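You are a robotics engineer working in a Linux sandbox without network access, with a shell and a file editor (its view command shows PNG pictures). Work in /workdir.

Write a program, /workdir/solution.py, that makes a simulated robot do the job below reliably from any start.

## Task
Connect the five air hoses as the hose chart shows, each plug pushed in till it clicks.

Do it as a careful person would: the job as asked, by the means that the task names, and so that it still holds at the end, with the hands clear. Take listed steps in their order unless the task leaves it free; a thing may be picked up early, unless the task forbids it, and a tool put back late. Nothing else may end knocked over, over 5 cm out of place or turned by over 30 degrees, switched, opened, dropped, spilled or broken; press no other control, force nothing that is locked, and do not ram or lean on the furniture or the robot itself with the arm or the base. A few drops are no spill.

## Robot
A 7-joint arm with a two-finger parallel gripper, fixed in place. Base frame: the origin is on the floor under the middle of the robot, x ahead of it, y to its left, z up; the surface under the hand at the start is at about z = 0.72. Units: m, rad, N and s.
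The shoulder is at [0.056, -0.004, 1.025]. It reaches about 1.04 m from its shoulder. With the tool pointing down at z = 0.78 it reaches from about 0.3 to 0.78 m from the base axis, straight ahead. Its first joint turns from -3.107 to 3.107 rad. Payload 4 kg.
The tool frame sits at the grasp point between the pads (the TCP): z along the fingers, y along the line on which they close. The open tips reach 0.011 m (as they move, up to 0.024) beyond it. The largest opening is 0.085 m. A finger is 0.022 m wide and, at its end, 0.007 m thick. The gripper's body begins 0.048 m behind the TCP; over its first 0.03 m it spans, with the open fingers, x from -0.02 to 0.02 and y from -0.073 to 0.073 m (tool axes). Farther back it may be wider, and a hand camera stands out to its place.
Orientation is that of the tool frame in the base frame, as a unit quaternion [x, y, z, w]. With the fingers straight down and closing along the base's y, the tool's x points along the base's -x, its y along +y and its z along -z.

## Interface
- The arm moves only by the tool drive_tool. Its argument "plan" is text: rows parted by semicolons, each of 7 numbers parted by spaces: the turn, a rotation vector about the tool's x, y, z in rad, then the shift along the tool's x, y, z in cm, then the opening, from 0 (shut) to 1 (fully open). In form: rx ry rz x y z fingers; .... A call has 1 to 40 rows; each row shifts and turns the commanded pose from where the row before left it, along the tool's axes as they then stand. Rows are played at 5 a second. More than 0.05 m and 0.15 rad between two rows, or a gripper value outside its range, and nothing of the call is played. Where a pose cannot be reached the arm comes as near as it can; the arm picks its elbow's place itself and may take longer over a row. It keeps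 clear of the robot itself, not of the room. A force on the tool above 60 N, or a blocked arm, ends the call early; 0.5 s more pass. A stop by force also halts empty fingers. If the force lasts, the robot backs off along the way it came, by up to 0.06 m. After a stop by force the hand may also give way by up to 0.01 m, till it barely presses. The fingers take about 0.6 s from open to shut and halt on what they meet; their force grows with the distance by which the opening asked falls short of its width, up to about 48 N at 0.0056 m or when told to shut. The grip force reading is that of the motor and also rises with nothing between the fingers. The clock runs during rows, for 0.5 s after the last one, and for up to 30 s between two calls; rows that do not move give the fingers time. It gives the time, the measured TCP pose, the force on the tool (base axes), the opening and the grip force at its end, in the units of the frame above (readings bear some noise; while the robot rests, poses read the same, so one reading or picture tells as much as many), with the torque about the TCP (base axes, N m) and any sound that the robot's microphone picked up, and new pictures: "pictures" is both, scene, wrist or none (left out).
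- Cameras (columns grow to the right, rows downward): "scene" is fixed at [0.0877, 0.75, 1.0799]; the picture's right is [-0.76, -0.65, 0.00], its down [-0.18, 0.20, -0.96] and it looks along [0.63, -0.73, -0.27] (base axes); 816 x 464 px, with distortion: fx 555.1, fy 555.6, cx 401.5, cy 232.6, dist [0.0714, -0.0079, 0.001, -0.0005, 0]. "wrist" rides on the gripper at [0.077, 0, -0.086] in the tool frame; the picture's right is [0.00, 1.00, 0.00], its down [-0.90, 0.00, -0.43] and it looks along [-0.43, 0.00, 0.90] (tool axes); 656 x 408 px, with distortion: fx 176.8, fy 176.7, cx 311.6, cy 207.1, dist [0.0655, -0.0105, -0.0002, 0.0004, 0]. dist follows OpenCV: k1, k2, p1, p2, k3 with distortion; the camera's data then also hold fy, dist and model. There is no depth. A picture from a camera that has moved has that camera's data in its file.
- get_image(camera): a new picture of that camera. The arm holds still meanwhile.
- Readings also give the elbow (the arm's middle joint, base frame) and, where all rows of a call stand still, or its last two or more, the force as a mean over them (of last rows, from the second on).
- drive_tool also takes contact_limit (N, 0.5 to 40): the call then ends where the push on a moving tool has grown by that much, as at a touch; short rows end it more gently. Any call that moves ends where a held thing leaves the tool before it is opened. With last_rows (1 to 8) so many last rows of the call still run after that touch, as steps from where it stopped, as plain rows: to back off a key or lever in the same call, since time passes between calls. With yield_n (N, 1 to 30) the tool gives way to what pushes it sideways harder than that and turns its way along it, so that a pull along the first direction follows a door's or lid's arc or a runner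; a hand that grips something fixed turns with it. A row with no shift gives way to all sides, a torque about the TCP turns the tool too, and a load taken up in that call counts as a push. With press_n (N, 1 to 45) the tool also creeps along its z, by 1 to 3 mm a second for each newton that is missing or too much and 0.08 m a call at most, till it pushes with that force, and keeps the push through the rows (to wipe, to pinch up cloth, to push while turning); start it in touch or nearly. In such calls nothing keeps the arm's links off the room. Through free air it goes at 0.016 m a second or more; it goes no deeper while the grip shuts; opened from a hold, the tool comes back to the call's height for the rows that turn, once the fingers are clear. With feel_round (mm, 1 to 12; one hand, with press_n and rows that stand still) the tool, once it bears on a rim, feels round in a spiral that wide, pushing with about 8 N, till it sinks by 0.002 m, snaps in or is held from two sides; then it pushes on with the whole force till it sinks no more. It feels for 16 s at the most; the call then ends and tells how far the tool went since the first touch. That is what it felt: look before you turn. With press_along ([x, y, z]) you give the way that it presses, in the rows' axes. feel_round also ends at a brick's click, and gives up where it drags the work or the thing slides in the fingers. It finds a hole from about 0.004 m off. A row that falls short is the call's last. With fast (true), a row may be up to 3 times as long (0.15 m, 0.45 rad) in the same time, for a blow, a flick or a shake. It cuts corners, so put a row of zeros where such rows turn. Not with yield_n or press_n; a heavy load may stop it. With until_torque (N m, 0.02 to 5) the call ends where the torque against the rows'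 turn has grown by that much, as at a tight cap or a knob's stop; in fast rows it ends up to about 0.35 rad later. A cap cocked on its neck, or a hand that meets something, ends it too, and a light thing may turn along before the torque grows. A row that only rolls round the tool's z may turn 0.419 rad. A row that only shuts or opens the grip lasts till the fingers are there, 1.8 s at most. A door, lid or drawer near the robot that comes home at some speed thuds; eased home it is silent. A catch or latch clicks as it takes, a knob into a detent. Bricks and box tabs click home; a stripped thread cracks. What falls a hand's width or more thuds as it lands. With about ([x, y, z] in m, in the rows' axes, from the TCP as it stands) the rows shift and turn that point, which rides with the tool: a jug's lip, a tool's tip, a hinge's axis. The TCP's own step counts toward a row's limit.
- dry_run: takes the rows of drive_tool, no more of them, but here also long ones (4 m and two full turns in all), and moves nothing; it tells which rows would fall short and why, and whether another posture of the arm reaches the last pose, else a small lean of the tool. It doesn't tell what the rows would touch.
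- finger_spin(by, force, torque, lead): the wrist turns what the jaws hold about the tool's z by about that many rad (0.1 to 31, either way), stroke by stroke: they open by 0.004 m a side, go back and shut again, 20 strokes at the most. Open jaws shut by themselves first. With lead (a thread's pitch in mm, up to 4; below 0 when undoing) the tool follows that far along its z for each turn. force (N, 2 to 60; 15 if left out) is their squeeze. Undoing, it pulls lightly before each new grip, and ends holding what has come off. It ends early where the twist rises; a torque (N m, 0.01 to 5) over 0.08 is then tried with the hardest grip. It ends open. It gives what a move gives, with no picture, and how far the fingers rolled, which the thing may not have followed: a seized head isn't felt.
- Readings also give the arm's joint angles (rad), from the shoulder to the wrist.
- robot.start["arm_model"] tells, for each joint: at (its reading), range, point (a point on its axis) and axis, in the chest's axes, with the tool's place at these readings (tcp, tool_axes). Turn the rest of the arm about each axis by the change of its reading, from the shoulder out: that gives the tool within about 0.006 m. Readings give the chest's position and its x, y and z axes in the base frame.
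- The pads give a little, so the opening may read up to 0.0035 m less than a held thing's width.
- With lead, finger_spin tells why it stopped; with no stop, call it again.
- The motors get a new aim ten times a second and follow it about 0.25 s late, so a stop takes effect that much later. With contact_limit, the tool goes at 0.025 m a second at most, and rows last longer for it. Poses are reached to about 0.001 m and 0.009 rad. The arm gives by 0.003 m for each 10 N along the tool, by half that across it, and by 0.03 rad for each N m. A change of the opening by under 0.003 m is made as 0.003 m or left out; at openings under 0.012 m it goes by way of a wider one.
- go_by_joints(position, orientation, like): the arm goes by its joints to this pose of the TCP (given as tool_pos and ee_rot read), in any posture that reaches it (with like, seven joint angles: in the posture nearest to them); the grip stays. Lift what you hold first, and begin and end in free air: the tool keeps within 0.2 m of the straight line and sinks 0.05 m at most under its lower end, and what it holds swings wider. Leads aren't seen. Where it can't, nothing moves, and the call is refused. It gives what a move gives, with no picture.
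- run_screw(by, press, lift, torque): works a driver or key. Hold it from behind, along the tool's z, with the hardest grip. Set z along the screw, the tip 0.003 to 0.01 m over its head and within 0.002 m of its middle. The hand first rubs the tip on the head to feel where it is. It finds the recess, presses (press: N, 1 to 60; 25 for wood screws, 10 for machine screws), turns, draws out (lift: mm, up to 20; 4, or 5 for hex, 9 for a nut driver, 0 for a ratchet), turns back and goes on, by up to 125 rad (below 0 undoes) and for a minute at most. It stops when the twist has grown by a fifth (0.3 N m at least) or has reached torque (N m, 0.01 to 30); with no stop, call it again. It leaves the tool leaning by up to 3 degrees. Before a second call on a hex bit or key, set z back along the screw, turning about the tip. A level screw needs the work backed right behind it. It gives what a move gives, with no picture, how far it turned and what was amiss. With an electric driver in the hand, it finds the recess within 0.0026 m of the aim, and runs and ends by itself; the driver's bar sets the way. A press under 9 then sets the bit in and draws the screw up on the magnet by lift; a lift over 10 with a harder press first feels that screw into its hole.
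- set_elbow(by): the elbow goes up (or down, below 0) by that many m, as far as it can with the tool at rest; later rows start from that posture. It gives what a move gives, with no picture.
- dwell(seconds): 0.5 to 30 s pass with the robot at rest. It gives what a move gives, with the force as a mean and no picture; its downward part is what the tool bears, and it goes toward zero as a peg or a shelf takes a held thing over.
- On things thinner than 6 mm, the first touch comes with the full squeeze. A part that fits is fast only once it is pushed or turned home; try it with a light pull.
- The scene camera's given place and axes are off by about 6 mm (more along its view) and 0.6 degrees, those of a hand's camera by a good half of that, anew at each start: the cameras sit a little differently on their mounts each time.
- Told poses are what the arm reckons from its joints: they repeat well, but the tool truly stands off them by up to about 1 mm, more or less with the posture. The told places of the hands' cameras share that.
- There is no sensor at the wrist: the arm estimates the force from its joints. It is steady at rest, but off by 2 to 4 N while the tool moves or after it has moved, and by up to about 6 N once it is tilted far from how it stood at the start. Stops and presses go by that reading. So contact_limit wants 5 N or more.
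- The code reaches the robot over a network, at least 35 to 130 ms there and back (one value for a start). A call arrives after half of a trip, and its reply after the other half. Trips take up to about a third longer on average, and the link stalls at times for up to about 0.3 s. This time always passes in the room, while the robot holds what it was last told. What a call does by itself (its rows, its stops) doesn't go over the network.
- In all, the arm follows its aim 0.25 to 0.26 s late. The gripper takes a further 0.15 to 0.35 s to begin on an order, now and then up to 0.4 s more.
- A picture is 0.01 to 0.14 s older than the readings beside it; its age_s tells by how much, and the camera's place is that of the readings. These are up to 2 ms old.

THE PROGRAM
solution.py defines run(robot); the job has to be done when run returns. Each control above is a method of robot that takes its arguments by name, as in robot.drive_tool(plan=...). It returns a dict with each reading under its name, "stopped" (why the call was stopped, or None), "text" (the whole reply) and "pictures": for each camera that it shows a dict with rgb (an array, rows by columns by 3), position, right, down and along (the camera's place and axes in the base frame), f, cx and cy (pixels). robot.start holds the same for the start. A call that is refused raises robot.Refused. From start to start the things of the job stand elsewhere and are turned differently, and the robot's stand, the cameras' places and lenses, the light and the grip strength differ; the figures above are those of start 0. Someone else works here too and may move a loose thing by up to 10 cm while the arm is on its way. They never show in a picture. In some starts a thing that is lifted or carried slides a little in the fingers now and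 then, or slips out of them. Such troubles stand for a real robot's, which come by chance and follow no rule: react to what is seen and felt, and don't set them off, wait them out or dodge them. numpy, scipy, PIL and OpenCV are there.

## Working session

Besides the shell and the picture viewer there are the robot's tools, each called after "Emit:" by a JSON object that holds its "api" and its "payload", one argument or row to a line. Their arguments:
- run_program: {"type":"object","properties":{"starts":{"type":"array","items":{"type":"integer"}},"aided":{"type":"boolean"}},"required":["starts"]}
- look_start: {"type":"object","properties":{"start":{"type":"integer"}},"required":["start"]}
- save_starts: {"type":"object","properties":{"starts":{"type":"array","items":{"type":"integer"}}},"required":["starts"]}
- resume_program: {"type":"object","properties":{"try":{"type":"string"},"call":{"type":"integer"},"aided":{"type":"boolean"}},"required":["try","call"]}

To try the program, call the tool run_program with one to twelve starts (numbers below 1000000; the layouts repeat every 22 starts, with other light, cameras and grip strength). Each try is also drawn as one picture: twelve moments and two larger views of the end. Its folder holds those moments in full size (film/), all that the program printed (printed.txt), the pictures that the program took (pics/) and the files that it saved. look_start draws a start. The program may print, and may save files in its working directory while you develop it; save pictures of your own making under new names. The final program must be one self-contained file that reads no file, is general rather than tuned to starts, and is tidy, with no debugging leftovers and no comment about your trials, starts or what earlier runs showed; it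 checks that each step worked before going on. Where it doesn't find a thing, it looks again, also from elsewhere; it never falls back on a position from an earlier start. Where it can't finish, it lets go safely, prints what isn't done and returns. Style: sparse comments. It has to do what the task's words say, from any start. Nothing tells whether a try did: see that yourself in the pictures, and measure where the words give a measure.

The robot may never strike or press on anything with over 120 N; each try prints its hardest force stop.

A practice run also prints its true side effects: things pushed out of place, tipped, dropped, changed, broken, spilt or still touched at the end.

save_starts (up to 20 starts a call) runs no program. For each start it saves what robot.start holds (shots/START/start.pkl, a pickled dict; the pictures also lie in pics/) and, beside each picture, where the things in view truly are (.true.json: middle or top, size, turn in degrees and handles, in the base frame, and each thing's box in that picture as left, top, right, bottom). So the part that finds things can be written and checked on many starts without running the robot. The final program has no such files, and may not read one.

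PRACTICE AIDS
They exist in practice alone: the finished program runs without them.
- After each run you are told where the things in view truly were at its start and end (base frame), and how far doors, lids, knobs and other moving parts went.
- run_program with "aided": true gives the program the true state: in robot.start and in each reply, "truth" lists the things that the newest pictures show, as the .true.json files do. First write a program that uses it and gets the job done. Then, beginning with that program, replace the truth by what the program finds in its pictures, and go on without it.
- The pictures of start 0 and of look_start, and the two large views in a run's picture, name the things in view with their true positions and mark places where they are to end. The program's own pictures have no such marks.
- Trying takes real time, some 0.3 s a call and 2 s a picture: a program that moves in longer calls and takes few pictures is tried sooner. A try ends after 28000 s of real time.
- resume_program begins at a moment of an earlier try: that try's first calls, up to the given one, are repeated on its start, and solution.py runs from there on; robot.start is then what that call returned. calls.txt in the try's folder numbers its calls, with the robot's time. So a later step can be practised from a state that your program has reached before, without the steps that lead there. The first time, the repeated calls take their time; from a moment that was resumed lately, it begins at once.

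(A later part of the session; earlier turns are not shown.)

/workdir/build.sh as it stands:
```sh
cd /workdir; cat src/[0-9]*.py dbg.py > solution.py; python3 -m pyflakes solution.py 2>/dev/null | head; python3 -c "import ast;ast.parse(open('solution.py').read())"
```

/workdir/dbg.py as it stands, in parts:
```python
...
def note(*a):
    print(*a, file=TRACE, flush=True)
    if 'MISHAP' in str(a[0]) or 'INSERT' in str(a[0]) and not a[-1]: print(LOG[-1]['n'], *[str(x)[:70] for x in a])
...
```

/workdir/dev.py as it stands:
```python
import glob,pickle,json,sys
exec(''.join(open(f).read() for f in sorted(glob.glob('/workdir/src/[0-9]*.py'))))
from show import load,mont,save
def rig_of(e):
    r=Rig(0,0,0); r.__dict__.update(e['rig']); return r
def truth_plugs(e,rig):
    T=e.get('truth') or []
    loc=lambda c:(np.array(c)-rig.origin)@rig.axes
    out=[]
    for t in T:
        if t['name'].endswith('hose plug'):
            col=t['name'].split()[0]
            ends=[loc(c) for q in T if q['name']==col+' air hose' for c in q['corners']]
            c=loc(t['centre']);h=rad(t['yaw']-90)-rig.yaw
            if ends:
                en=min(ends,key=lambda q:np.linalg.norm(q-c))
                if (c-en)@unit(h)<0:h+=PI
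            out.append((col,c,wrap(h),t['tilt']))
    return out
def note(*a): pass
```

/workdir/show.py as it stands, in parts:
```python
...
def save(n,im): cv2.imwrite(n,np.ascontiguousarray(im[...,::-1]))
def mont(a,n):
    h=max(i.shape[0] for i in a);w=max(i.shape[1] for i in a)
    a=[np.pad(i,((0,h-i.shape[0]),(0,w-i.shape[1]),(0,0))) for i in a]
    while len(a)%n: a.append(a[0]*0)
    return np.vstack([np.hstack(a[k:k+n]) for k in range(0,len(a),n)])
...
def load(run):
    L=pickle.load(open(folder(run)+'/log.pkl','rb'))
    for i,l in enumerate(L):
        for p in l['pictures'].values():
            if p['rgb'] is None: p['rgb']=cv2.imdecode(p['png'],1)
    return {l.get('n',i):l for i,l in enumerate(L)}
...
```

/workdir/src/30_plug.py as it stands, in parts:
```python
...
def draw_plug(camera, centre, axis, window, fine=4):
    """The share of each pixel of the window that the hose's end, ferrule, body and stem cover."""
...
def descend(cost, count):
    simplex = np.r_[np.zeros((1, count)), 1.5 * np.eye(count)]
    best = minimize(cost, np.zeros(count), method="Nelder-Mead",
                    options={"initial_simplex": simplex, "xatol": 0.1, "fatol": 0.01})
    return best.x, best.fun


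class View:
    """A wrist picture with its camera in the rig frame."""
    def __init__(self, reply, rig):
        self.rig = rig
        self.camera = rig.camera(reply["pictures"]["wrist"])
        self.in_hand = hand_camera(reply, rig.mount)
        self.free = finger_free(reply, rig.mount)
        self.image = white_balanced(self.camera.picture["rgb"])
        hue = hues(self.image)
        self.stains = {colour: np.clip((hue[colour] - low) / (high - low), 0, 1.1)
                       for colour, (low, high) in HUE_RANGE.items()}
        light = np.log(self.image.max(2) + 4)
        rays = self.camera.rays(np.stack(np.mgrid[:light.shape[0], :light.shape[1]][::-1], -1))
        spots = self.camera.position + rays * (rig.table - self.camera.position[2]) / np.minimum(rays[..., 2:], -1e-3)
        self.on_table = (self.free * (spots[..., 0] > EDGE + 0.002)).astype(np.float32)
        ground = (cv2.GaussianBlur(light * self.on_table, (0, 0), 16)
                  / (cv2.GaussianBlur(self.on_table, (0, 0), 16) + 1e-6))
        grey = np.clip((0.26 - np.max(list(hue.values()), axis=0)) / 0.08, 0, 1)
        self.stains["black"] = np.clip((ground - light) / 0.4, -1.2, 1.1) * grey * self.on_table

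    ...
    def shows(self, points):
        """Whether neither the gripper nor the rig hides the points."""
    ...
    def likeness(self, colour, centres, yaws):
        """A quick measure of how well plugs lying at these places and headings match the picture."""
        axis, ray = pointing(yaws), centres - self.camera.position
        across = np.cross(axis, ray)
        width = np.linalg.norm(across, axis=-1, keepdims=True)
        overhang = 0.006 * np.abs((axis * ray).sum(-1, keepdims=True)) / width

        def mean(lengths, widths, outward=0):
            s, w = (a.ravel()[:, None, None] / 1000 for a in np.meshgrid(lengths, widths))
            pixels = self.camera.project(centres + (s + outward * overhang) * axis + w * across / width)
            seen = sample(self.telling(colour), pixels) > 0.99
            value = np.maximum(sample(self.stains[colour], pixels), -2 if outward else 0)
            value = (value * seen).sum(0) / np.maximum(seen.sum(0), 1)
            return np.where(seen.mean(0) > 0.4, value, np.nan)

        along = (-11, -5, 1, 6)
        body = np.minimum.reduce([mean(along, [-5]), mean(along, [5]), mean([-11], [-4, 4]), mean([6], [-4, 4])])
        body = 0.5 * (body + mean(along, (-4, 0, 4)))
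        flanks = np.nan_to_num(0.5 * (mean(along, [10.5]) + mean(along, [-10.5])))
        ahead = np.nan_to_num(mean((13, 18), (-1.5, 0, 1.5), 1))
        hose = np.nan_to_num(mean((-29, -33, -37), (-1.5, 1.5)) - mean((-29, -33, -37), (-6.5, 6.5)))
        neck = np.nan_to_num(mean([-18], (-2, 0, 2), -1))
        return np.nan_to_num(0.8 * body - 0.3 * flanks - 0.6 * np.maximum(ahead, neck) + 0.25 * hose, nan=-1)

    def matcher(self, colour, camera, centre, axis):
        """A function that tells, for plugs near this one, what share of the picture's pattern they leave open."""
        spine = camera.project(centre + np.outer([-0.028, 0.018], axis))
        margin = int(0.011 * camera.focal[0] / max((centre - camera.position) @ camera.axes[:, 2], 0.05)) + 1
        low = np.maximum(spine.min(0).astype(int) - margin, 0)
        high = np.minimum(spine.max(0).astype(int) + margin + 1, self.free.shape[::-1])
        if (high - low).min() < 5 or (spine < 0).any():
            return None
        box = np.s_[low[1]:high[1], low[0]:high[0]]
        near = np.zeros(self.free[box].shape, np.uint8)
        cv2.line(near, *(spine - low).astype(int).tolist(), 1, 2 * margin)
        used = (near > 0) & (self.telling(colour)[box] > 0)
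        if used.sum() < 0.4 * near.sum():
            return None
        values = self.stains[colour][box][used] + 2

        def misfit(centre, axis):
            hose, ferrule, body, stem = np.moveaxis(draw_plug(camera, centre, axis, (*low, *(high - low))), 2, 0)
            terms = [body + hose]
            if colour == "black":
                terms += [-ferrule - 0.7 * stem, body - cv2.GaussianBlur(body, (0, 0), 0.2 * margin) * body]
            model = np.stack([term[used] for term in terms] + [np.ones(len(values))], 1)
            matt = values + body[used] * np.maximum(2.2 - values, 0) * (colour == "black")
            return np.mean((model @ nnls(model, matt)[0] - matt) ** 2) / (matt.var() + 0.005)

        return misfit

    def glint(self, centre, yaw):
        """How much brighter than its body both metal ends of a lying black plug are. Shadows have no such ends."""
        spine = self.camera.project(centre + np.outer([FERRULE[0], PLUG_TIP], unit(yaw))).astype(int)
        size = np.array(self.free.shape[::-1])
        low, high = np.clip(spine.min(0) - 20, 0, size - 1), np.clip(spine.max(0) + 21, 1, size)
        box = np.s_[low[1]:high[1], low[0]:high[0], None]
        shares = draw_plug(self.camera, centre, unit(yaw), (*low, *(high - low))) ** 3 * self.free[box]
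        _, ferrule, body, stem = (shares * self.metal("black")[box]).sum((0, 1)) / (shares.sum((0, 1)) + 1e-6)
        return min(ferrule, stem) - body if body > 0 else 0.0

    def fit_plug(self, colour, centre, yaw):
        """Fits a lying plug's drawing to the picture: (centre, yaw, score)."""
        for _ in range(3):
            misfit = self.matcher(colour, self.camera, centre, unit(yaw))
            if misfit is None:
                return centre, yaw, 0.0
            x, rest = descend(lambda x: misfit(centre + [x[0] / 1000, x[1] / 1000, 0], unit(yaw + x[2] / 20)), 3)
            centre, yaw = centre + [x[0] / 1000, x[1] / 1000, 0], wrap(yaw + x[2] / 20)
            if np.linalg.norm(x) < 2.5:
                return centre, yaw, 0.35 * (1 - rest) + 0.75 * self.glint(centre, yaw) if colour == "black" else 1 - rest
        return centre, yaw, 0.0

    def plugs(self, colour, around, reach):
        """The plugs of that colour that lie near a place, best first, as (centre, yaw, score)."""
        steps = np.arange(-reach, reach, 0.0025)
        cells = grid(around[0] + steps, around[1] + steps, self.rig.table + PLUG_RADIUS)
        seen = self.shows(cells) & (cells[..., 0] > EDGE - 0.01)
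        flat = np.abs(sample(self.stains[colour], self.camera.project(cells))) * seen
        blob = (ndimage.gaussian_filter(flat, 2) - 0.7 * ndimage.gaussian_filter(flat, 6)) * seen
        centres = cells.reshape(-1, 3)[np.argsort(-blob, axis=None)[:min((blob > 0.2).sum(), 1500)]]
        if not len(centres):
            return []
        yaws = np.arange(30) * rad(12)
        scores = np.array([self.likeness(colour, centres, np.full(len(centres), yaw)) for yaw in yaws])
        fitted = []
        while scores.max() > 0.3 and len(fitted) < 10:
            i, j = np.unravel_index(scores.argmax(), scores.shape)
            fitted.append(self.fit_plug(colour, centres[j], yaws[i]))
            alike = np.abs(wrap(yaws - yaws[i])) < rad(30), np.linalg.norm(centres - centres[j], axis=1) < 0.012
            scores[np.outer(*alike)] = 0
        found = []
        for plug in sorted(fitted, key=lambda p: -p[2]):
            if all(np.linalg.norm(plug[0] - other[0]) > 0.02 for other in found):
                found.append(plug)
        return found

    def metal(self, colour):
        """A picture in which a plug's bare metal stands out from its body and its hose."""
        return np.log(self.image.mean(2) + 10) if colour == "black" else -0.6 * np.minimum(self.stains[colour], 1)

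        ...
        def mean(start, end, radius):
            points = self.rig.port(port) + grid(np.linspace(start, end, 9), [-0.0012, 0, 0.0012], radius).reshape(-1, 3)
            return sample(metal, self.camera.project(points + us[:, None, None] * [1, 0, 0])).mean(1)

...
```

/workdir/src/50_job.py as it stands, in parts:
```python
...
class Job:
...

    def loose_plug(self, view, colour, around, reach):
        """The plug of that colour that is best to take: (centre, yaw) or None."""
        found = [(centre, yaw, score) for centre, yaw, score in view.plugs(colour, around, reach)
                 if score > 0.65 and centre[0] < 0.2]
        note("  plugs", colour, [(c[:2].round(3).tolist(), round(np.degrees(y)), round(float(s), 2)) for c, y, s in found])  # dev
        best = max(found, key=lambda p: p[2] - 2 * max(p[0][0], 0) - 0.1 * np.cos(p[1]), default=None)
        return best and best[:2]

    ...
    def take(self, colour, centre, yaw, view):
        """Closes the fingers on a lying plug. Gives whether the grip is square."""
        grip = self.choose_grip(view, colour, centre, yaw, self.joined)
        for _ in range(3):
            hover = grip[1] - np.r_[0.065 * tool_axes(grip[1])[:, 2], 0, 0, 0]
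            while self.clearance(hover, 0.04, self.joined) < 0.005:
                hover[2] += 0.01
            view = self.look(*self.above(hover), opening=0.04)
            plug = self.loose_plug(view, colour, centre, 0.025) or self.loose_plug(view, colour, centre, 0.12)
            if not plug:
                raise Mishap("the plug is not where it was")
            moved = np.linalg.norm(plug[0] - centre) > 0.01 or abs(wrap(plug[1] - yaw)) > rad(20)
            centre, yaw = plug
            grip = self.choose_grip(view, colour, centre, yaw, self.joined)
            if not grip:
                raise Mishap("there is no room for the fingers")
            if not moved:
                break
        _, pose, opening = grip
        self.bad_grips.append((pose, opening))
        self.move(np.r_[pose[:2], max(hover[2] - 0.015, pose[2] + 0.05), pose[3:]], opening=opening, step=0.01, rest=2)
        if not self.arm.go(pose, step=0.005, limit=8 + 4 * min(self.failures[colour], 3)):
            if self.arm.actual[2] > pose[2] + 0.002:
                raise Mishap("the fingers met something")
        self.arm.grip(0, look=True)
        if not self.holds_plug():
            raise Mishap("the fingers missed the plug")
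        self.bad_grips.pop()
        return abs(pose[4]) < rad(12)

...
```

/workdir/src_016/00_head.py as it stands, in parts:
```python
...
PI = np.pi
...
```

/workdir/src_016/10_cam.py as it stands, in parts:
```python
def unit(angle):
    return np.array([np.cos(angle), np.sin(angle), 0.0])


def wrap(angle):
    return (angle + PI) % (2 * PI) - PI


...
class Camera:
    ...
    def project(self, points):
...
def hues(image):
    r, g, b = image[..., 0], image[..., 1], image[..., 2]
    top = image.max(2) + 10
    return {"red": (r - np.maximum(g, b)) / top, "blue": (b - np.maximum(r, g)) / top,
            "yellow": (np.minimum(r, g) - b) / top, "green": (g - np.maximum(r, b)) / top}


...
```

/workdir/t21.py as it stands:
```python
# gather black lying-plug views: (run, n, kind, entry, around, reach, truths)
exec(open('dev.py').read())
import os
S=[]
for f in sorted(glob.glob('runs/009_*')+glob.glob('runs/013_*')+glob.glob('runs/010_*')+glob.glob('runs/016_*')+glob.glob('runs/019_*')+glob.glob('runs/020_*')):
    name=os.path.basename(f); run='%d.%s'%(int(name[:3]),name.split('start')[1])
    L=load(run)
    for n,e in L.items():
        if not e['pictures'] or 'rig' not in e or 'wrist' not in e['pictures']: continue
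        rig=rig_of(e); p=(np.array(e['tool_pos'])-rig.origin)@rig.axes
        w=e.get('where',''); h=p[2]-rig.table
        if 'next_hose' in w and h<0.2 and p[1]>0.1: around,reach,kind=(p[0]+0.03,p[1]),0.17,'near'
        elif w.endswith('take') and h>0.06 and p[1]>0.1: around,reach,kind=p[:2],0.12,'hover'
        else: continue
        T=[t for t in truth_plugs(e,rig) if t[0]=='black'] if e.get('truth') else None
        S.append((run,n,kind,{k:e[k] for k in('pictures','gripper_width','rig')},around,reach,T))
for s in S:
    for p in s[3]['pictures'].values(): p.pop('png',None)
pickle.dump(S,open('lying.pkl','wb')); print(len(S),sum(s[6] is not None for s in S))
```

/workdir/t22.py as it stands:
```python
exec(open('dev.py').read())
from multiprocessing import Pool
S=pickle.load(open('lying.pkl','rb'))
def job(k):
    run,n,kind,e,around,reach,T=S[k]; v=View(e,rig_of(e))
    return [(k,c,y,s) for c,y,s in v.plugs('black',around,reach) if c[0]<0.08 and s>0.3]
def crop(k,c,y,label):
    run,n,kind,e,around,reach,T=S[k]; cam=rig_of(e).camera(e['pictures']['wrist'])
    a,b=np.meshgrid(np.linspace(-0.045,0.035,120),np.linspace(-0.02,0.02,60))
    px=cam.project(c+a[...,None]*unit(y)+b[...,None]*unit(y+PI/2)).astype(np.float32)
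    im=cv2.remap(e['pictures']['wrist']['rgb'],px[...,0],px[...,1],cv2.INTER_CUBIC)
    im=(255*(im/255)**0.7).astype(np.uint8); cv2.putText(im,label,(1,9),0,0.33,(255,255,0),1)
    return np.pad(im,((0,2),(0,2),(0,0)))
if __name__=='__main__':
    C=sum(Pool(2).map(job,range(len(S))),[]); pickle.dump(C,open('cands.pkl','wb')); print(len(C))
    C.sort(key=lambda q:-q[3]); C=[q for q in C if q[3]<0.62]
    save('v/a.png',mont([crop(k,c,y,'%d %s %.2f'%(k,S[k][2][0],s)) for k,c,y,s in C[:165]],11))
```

View /workdir/v/a.png

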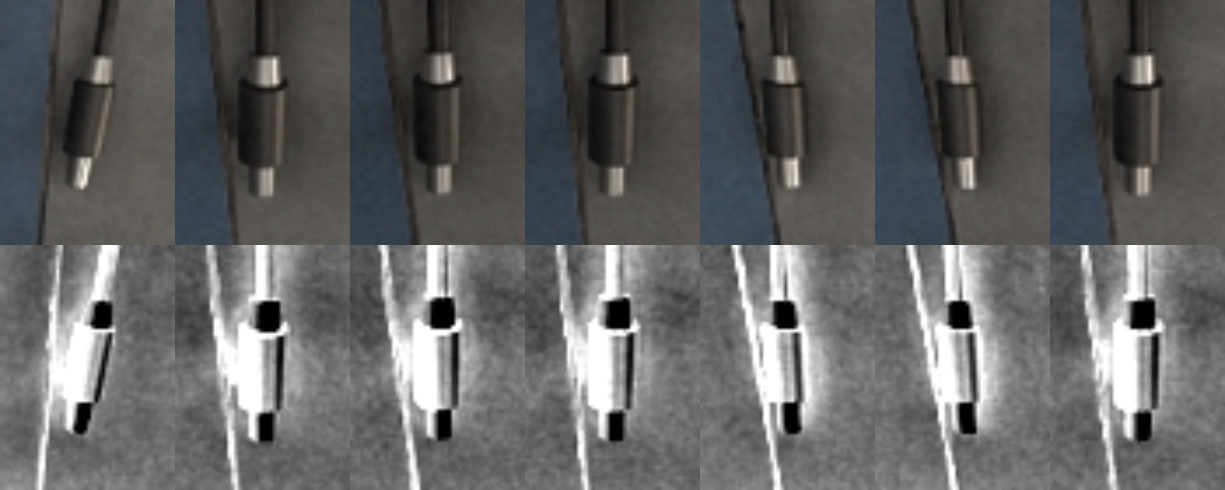

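```bash
cd /workdir; sed -i "s/+glob.glob('runs\/020_\*')/+glob.glob('runs\/020_*')+glob.glob('runs\/021_*')/" t21.py; python3 t21.py
cat > t26.py <<'E'
import sys
src=open('dev.py').read()
exec(src)
from multiprocessing import Pool
from t22 import S,crop
def job(k):
    run,n,kind,e,around,reach,T=S[k]; v=View(e,rig_of(e))
    return [(k,c,y,s) for c,y,s in v.plugs('black',around,reach) if c[0]<0.2 and s>0.4]
if __name__=='__main__':
    C=sum(Pool(2).map(job,range(len(S))),[]); pickle.dump(C,open(sys.argv[1],'wb'))
    s=np.sort([q[3] for q in C]); print(len(C),(s>0.65).sum(), s[s>0.65][:10].round(2), s[s<=0.65][-10:].round(2))
E
python3 t26.py c0.pkl
python3 - <<'E'
def sub(f,a,b):
    s=open(f).read(); assert s.count(a)==1,(f,a,s.count(a)); open(f,'w').write(s.replace(a,b))
P='/workdir/src/30_plug.py'
sub(P,'''        return np.nan_to_num(0.8 * body - 0.3 * flanks - 0.6 * np.maximum(ahead, neck) + 0.25 * hose, nan=-1)
''','''        # A shadow can outweigh a black body, so there the bright metal ends count for more.
        weight = 0.3 if colour == "black" else 0.8
        return np.nan_to_num(weight * body - 0.3 * flanks - (1.4 - weight) * np.maximum(ahead, neck) + 0.25 * hose, nan=-1)
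''')
E
python3 t26.py c1.pkl
```

```text
266 62
264 200 [0.72 0.72 0.73 0.74 0.75 0.75 0.76 0.76 0.76 0.76] [0.54 0.55 0.55 0.55 0.57 0.58 0.58 0.59 0.59 0.61]
260 202 [0.65 0.71 0.72 0.73 0.74 0.75 0.75 0.76 0.76 0.76] [0.5  0.51 0.52 0.55 0.55 0.57 0.57 0.58 0.58 0.59]
```

```bash
cd /workdir; cat > t27.py <<'E'
exec(open('dev.py').read())
from t22 import S,crop
A,B=[[q for q in pickle.load(open(f,'rb')) if q[3]>0.65] for f in sys.argv[1:3]]
only=lambda A,B:[a for a in A if not any(a[0]==b[0] and np.linalg.norm(a[1]-b[1])<0.003 for b in B)]
out=[crop(k,c,y,'A %d %s %.2f'%(k,S[k][2][0],s)) for k,c,y,s in only(A,B)]+[crop(k,c,y,'B %d %s %.2f'%(k,S[k][2][0],s)) for k,c,y,s in only(B,A)]
B.sort(key=lambda q:q[3]); out+=[crop(k,c,y,'low %d %s %.2f'%(k,S[k][2][0],s)) for k,c,y,s in B[:3]]
out+=[crop(k,c,y,'u %.2f v %.2f %.2f'%(*c[:2],s)) for k,c,y,s in B if c[1]<0.25][:12]
save('v/a.png',cv2.resize(mont(out,8),None,fx=1.3,fy=1.3))
# views without any find, where the hose is still loose
have={q[0] for q in B}
print([(S[k][0],S[k][1],S[k][2][0]) for k in range(len(S)) if k not in have and S[k][2]=='near'])
E
python3 t27.py c0.pkl c1.pkl
```

```text
[('10.14', 178, 'n'), ('10.14', 183, 'n'), ('13.10', 118, 'n'), ('13.10', 127, 'n'), ('13.13', 120, 'n'), ('13.13', 129, 'n'), ('16.113', 121, 'n'), ('16.115', 135, 'n'), ('19.121', 131, 'n'), ('19.121', 147, 'n'), ('20.142', 124, 'n'), ('20.142', 133, 'n'), ('20.145', 127, 'n'), ('20.145', 136, 'n'), ('21.152', 132, 'n'), ('21.152', 158, 'n'), ('21.152', 173, 'n'), ('21.157', 121, 'n')]
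```

View /workdir/v/a.png

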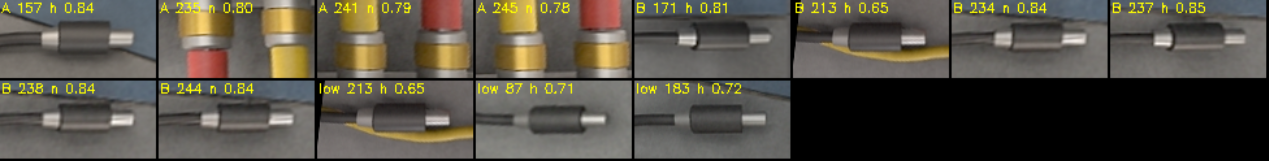

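```bash
cd /workdir; cat > t28.py <<'E'
exec(open('dev.py').read())
from t22 import S,crop
A=[q for q in pickle.load(open('c0.pkl','rb')) if q[0]==157]; print(A)
run,n,kind,e,around,reach,T=S[157]; v=View(e,rig_of(e))
f0=v.fit_plug
def spy(colour,c,y):
    r=f0(colour,c,y); print('seed',c[:2].round(4),round(np.degrees(y)),'->',r[0][:2].round(4),round(np.degrees(r[1])),round(r[2],2)); return r
v.fit_plug=spy; v.plugs('black',around,reach)
E
python3 t28.py; python3 show.py 21.157 3 h121 16.113 h121 16.115 h135 19.121 h131 20.145 h127 20.142 h124
```

```text
[(157, array([-0.0119176 ,  0.44242568,  0.72791974]), np.float64(2.824785260605731), np.float64(0.8359358110440457))]
seed [0.0037 0.4293] 204 -> [0.0038 0.4308] -156 0.17
seed [-0.0188  0.4368] 132 -> [-0.0153  0.4343] 132 0.4
seed [-0.0038  0.4368] 276 -> [-0.0057  0.4354] -60 0.0
seed [-0.0163  0.4343] 312 -> [-0.0156  0.4331] -47 0.4
seed [0.0087 0.4318] 24 -> [0.0095 0.4302] 22 0.21
seed [-0.0038  0.4343] 240 -> [-0.0068  0.4373] -118 0.35
seed [-0.0163  0.4393] 276 -> [-0.0152  0.4383] -84 0.37
seed [0.0112 0.4368] 120 -> [0.0245 0.4344] -5 0.0
seed [0.0112 0.4343] 300 -> [0.013  0.4334] -74 0.3
```

View /workdir/v/a.png

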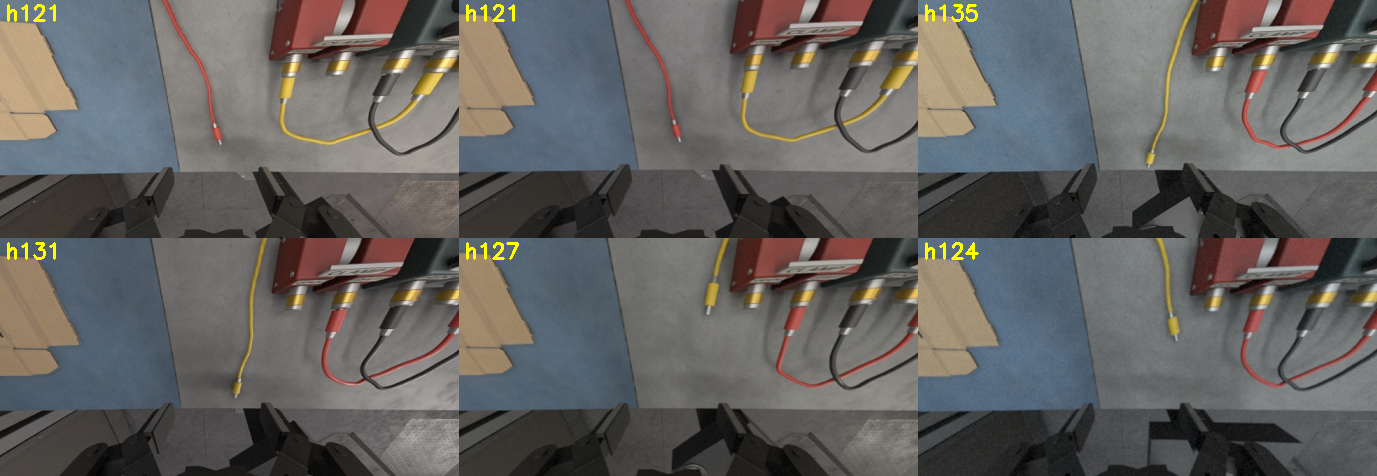

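```bash
cd /workdir; python3 - <<'E'
def sub(f,a,b):
    s=open(f).read(); assert s.count(a)==1,(f,a,s.count(a)); open(f,'w').write(s.replace(a,b))
P='src/30_plug.py'; J='src/50_job.py'
sub(P,'''    def plugs(self, colour, around, reach):
''','''    def plugs(self, colour, around, reach, guesses=()):
''')
sub(P,'''        fitted = []
        while scores.max() > 0.3 and len(fitted) < 10:
''','''        fitted = [self.fit_plug(colour, *guess) for guess in guesses]
        while scores.max() > 0.3 and len(fitted) < 14:
''')
sub(P,'''np.linalg.norm(centres - centres[j], axis=1) < 0.012''','''np.linalg.norm(centres - centres[j], axis=1) < 0.007''')
sub(P,'''            if all(np.linalg.norm(plug[0] - other[0]) > 0.02 for other in found):
''','''            if self.shows(plug[0][None])[0] and all(np.linalg.norm(plug[0] - other[0]) > 0.02 for other in found):
''')
sub(J,'''    def loose_plug(self, view, colour, around, reach):
''','''    def loose_plug(self, view, colour, around, reach, guesses=()):
''')
sub(J,'''view.plugs(colour, around, reach)
''','''view.plugs(colour, around, reach, guesses)
''')
sub(J,'''            plug = self.loose_plug(view, colour, centre, 0.025) or self.loose_plug(view, colour, centre, 0.12)
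''','''            plug = (self.loose_plug(view, colour, centre, 0.025, [(centre, yaw)])
                    or self.loose_plug(view, colour, centre, 0.12))
''')
E
time python3 t26.py c2.pkl; python3 - <<'E'
import pickle,numpy as np
R=[[q for q in pickle.load(open(f,'rb')) if q[3]>0.65] for f in ('/workdir/c0.pkl','/workdir/c1.pkl','/workdir/c2.pkl')]
only=lambda A,B:[(a[0],round(a[3],2),a[1][:2].round(3)) for a in A if not any(a[0]==b[0] and np.linalg.norm(a[1]-b[1])<0.003 for b in B)]
print('lost vs c0',only(R[0],R[2]));print('lost vs c1',only(R[1],R[2]));print('new',only(R[2],R[0]+R[1]))
E
```

```text
265 203 [0.65 0.72 0.72 0.73 0.74 0.75 0.75 0.76 0.76 0.76] [0.52 0.52 0.55 0.55 0.57 0.57 0.58 0.58 0.59 0.64]
lost vs c0 [(157, np.float64(0.84), array([-0.012,  0.442])), (235, np.float64(0.8), array([0.008, 0.036])), (241, np.float64(0.79), array([0.007, 0.034])), (245, np.float64(0.78), array([0.007, 0.035]))]
lost vs c1 []
new [(93, np.float64(0.9), array([-0.003,  0.447]))]
real	3m6.164s
user	6m0.415s
sys	0m2.169s
```

```bash
cd /workdir; cat > t29.py <<'E'
import sys,glob
from t22 import S
base=''.join(open(f).read() for f in sorted(glob.glob('/workdir/src/[0-9]*.py')))
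for w in (0.3,0.45,0.55,0.65):
    g={}; exec(base.replace('weight = 0.3 if','weight = %s if'%w)+'\ndef note(*a): pass',g)
    out=[]
    for k in (157,171,213,233,234,235,236,237,238,239,242,243,244,93,165,167):
        run,n,kind,e,around,reach,T=S[k]; r=g['Rig'](0,0,0); r.__dict__.update(e['rig'])
        out.append(round(float(max([q[2] for q in g['View'](e,r).plugs('black',around,reach)],default=0)),2))
    print(w,out,flush=True)
E
python3 t29.py
```

```text
0.3 [0.64, 0.82, 0.65, 0.89, 0.84, 0.0, 0.76, 0.85, 0.84, 0.85, 0.76, 0.84, 0.84, 0.9, 0.78, 0.8]
0.45 [0.64, 0.82, 0.65, 0.89, 0.84, 0.0, 0.76, 0.85, 0.84, 0.85, 0.76, 0.84, 0.84, 0.4, 0.78, 0.8]
0.55 [0.63, 0.82, 0.52, 0.89, 0.84, -0.09, 0.76, 0.85, 0.84, 0.85, 0.76, 0.84, 0.84, 0.4, 0.78, 0.8]
0.65 [0.63, 0.81, 0.52, 0.89, 0.84, -0.09, 0.76, 0.85, 0.84, 0.85, 0.76, 0.84, 0.84, 0.4, 0.78, 0.8]
```

```bash
cd /workdir; cp src/30_plug.py /tmp/30_before.py; python3 - <<'E'
def sub(f,a,b):
    s=open(f).read(); assert s.count(a)==1,(f,a,s.count(a)); open(f,'w').write(s.replace(a,b))
P='src/30_plug.py'
sub(P,'''        for _ in range(3):
            misfit = self.matcher(colour, self.camera, centre, unit(yaw))
            if misfit is None:
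                return centre, yaw, 0.0
            x, rest = descend(lambda x: misfit(centre + [x[0] / 1000, x[1] / 1000, 0], unit(yaw + x[2] / 20)), 3)
            centre, yaw = centre + [x[0] / 1000, x[1] / 1000, 0], wrap(yaw + x[2] / 20)
            if np.linalg.norm(x) < 2.5:
                return centre, yaw, 0.35 * (1 - rest) + 0.75 * self.glint(centre, yaw) if colour == "black" else 1 - rest
        return centre, yaw, 0.0
''','''
        def shifted(x):
            return centre + [x[0] / 1000, x[1] / 1000, 0], wrap(yaw + x[2] / 20)

        def cost(x):
            share = 1 - misfit(*shifted(x))
            return -(0.35 * share + 0.7 * self.glint(*shifted(x)) if colour == "black" else share)

        for _ in range(3):
            misfit = self.matcher(colour, centre, yaw)
            if misfit is None:
                break
            x, lowest = descend(cost, 3)
            centre, yaw = shifted(x)
            if np.linalg.norm(x) < 2.5:
                return centre, yaw, -lowest
        return centre, yaw, 0.0
''')
sub(P,'''    def matcher(self, colour, camera, centre, axis):
        """A function that tells, for plugs near this one, what share of the picture's pattern they leave open."""
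        spine = camera.project(centre + np.outer([-0.028, 0.018], axis))
''','''    def matcher(self, colour, centre, yaw):
        """A function that tells, for plugs near this one, what share of the picture's pattern they leave open."""
        camera = self.camera
        spine = camera.project(centre + np.outer([-0.028, 0.018], unit(yaw)))
''')
sub(P,'''        def misfit(centre, axis):
            hose, ferrule, body, stem = np.moveaxis(draw_plug(camera, centre, axis, (*low, *(high - low))), 2, 0)
''','''        def misfit(centre, yaw):
            hose, ferrule, body, stem = np.moveaxis(draw_plug(camera, centre, unit(yaw), (*low, *(high - low))), 2, 0)
''')
sub(P,'''(shares * self.metal("black")[box])''','''(shares * self.brightness[box])''')
sub(P,'''        return np.log(self.image.mean(2) + 10) if colour''','''        return self.brightness if colour''')
sub(P,'''        hue = hues(self.image)
''','''        self.brightness = np.log(self.image.mean(2) + 10)
        hue = hues(self.image)
''')
sub(P,'''np.clip(spine.min(0) - 20, 0, size - 1), np.clip(spine.max(0) + 21, 1, size)''','''np.clip(spine.min(0) - 12, 0, size - 1), np.clip(spine.max(0) + 13, 1, size)''')
E
cat > t30.py <<'E'
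exec(open('dev.py').read())
from t22 import S
R=[[q for q in pickle.load(open(f,'rb')) if q[3]>0.65] for f in sys.argv[1:]]
only=lambda A,B:[(a[0],round(float(a[3]),2),a[1][:2].round(3).tolist()) for a in A if not any(a[0]==b[0] and np.linalg.norm(a[1]-b[1])<0.003 for b in B)]
print('lost',only(R[0],R[1]));print('new',only(R[1],R[0]))
for r in R:
    E=[]
    for k,c,y,s in r:
        if S[k][6]:
            t=min(S[k][6],key=lambda t:np.linalg.norm(t[1]-c)); d=c-t[1]
            E.append((1000*d@unit(y),1000*d@unit(y+PI/2),np.degrees(wrap(y-t[2]))))
    E=np.array(E); print(len(E),'mean',E.mean(0).round(1),'sd',E.std(0).round(1),'max',np.abs(E).max(0).round(1))
E
time timeout 560 python3 t26.py c3.pkl; python3 t30.py c2.pkl c3.pkl
```

```text
271 201 [0.68 0.69 0.71 0.72 0.72 0.73 0.73 0.73 0.74 0.74] [0.49 0.49 0.49 0.5  0.51 0.55 0.56 0.56 0.57 0.64]
lost [(93, 0.9, [-0.003, 0.447]), (213, 0.65, [-0.037, 0.342])]
new []
42 mean [-0.1  0.7  0.7] sd [0.7 0.8 0.6] max [1.5 2.  1.7]
42 mean [-0.2  0.6  0.5] sd [0.6 0.7 1. ] max [1.6 1.8 2.6]
real	4m43.751s
user	9m4.574s
sys	0m2.160s
```

```bash
cd /workdir; cp /tmp/30_before.py src/30_plug.py; python3 - <<'E'
def sub(f,a,b):
    s=open(f).read(); assert s.count(a)==1,(f,a,s.count(a)); open(f,'w').write(s.replace(a,b))
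P='/workdir/src/30_plug.py'
sub(P,'''    def matcher(self, colour, camera, centre, axis):
        """A function that tells, for plugs near this one, what share of the picture's pattern they leave open."""
''','''    def matcher(self, colour, centre, axis):
        """A function that tells, for plugs near this one, what share of the picture's pattern they leave open."""
        camera = self.camera
''')
sub(P,'''self.matcher(colour, self.camera, centre, unit(yaw))''','''self.matcher(colour, centre, unit(yaw))''')
sub(P,'''            if np.linalg.norm(x) < 2.5:
                return centre, yaw, 0.35 * (1 - rest) + 0.75 * self.glint(centre, yaw) if colour == "black" else 1 - rest
''','''            if np.linalg.norm(x) < 2.5:
                score = 0.35 * (1 - rest) + 0.75 * self.glint(centre, yaw) if colour == "black" else 1 - rest
                return centre, yaw, score
''')
E
cat > t31.py <<'E'
exec(open('dev.py').read())
from t22 import S
C=[q for q in pickle.load(open('c2.pkl','rb')) if q[3]>0.65]
bad=0;n=0
for k in range(1,len(S)):
    prev=[q for q in C if q[0]==k-1]
    if S[k][2]=='hover' and S[k-1][2]=='near' and prev and S[k][0]==S[k-1][0]:
        q=min(prev,key=lambda q:np.linalg.norm(q[1][:2]-S[k][4]))
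        if np.linalg.norm(q[1][:2]-S[k][4])<0.02:
            v=View(S[k][3],rig_of(S[k][3])); s=max([p[2] for p in v.plugs('black',q[1],0.025,[(q[1],q[2])])],default=0); n+=1
            if s<0.72: print(S[k][:2],k,round(s,2))
print(n)
E
python3 t31.py; sh build.sh
```

```text
44
```

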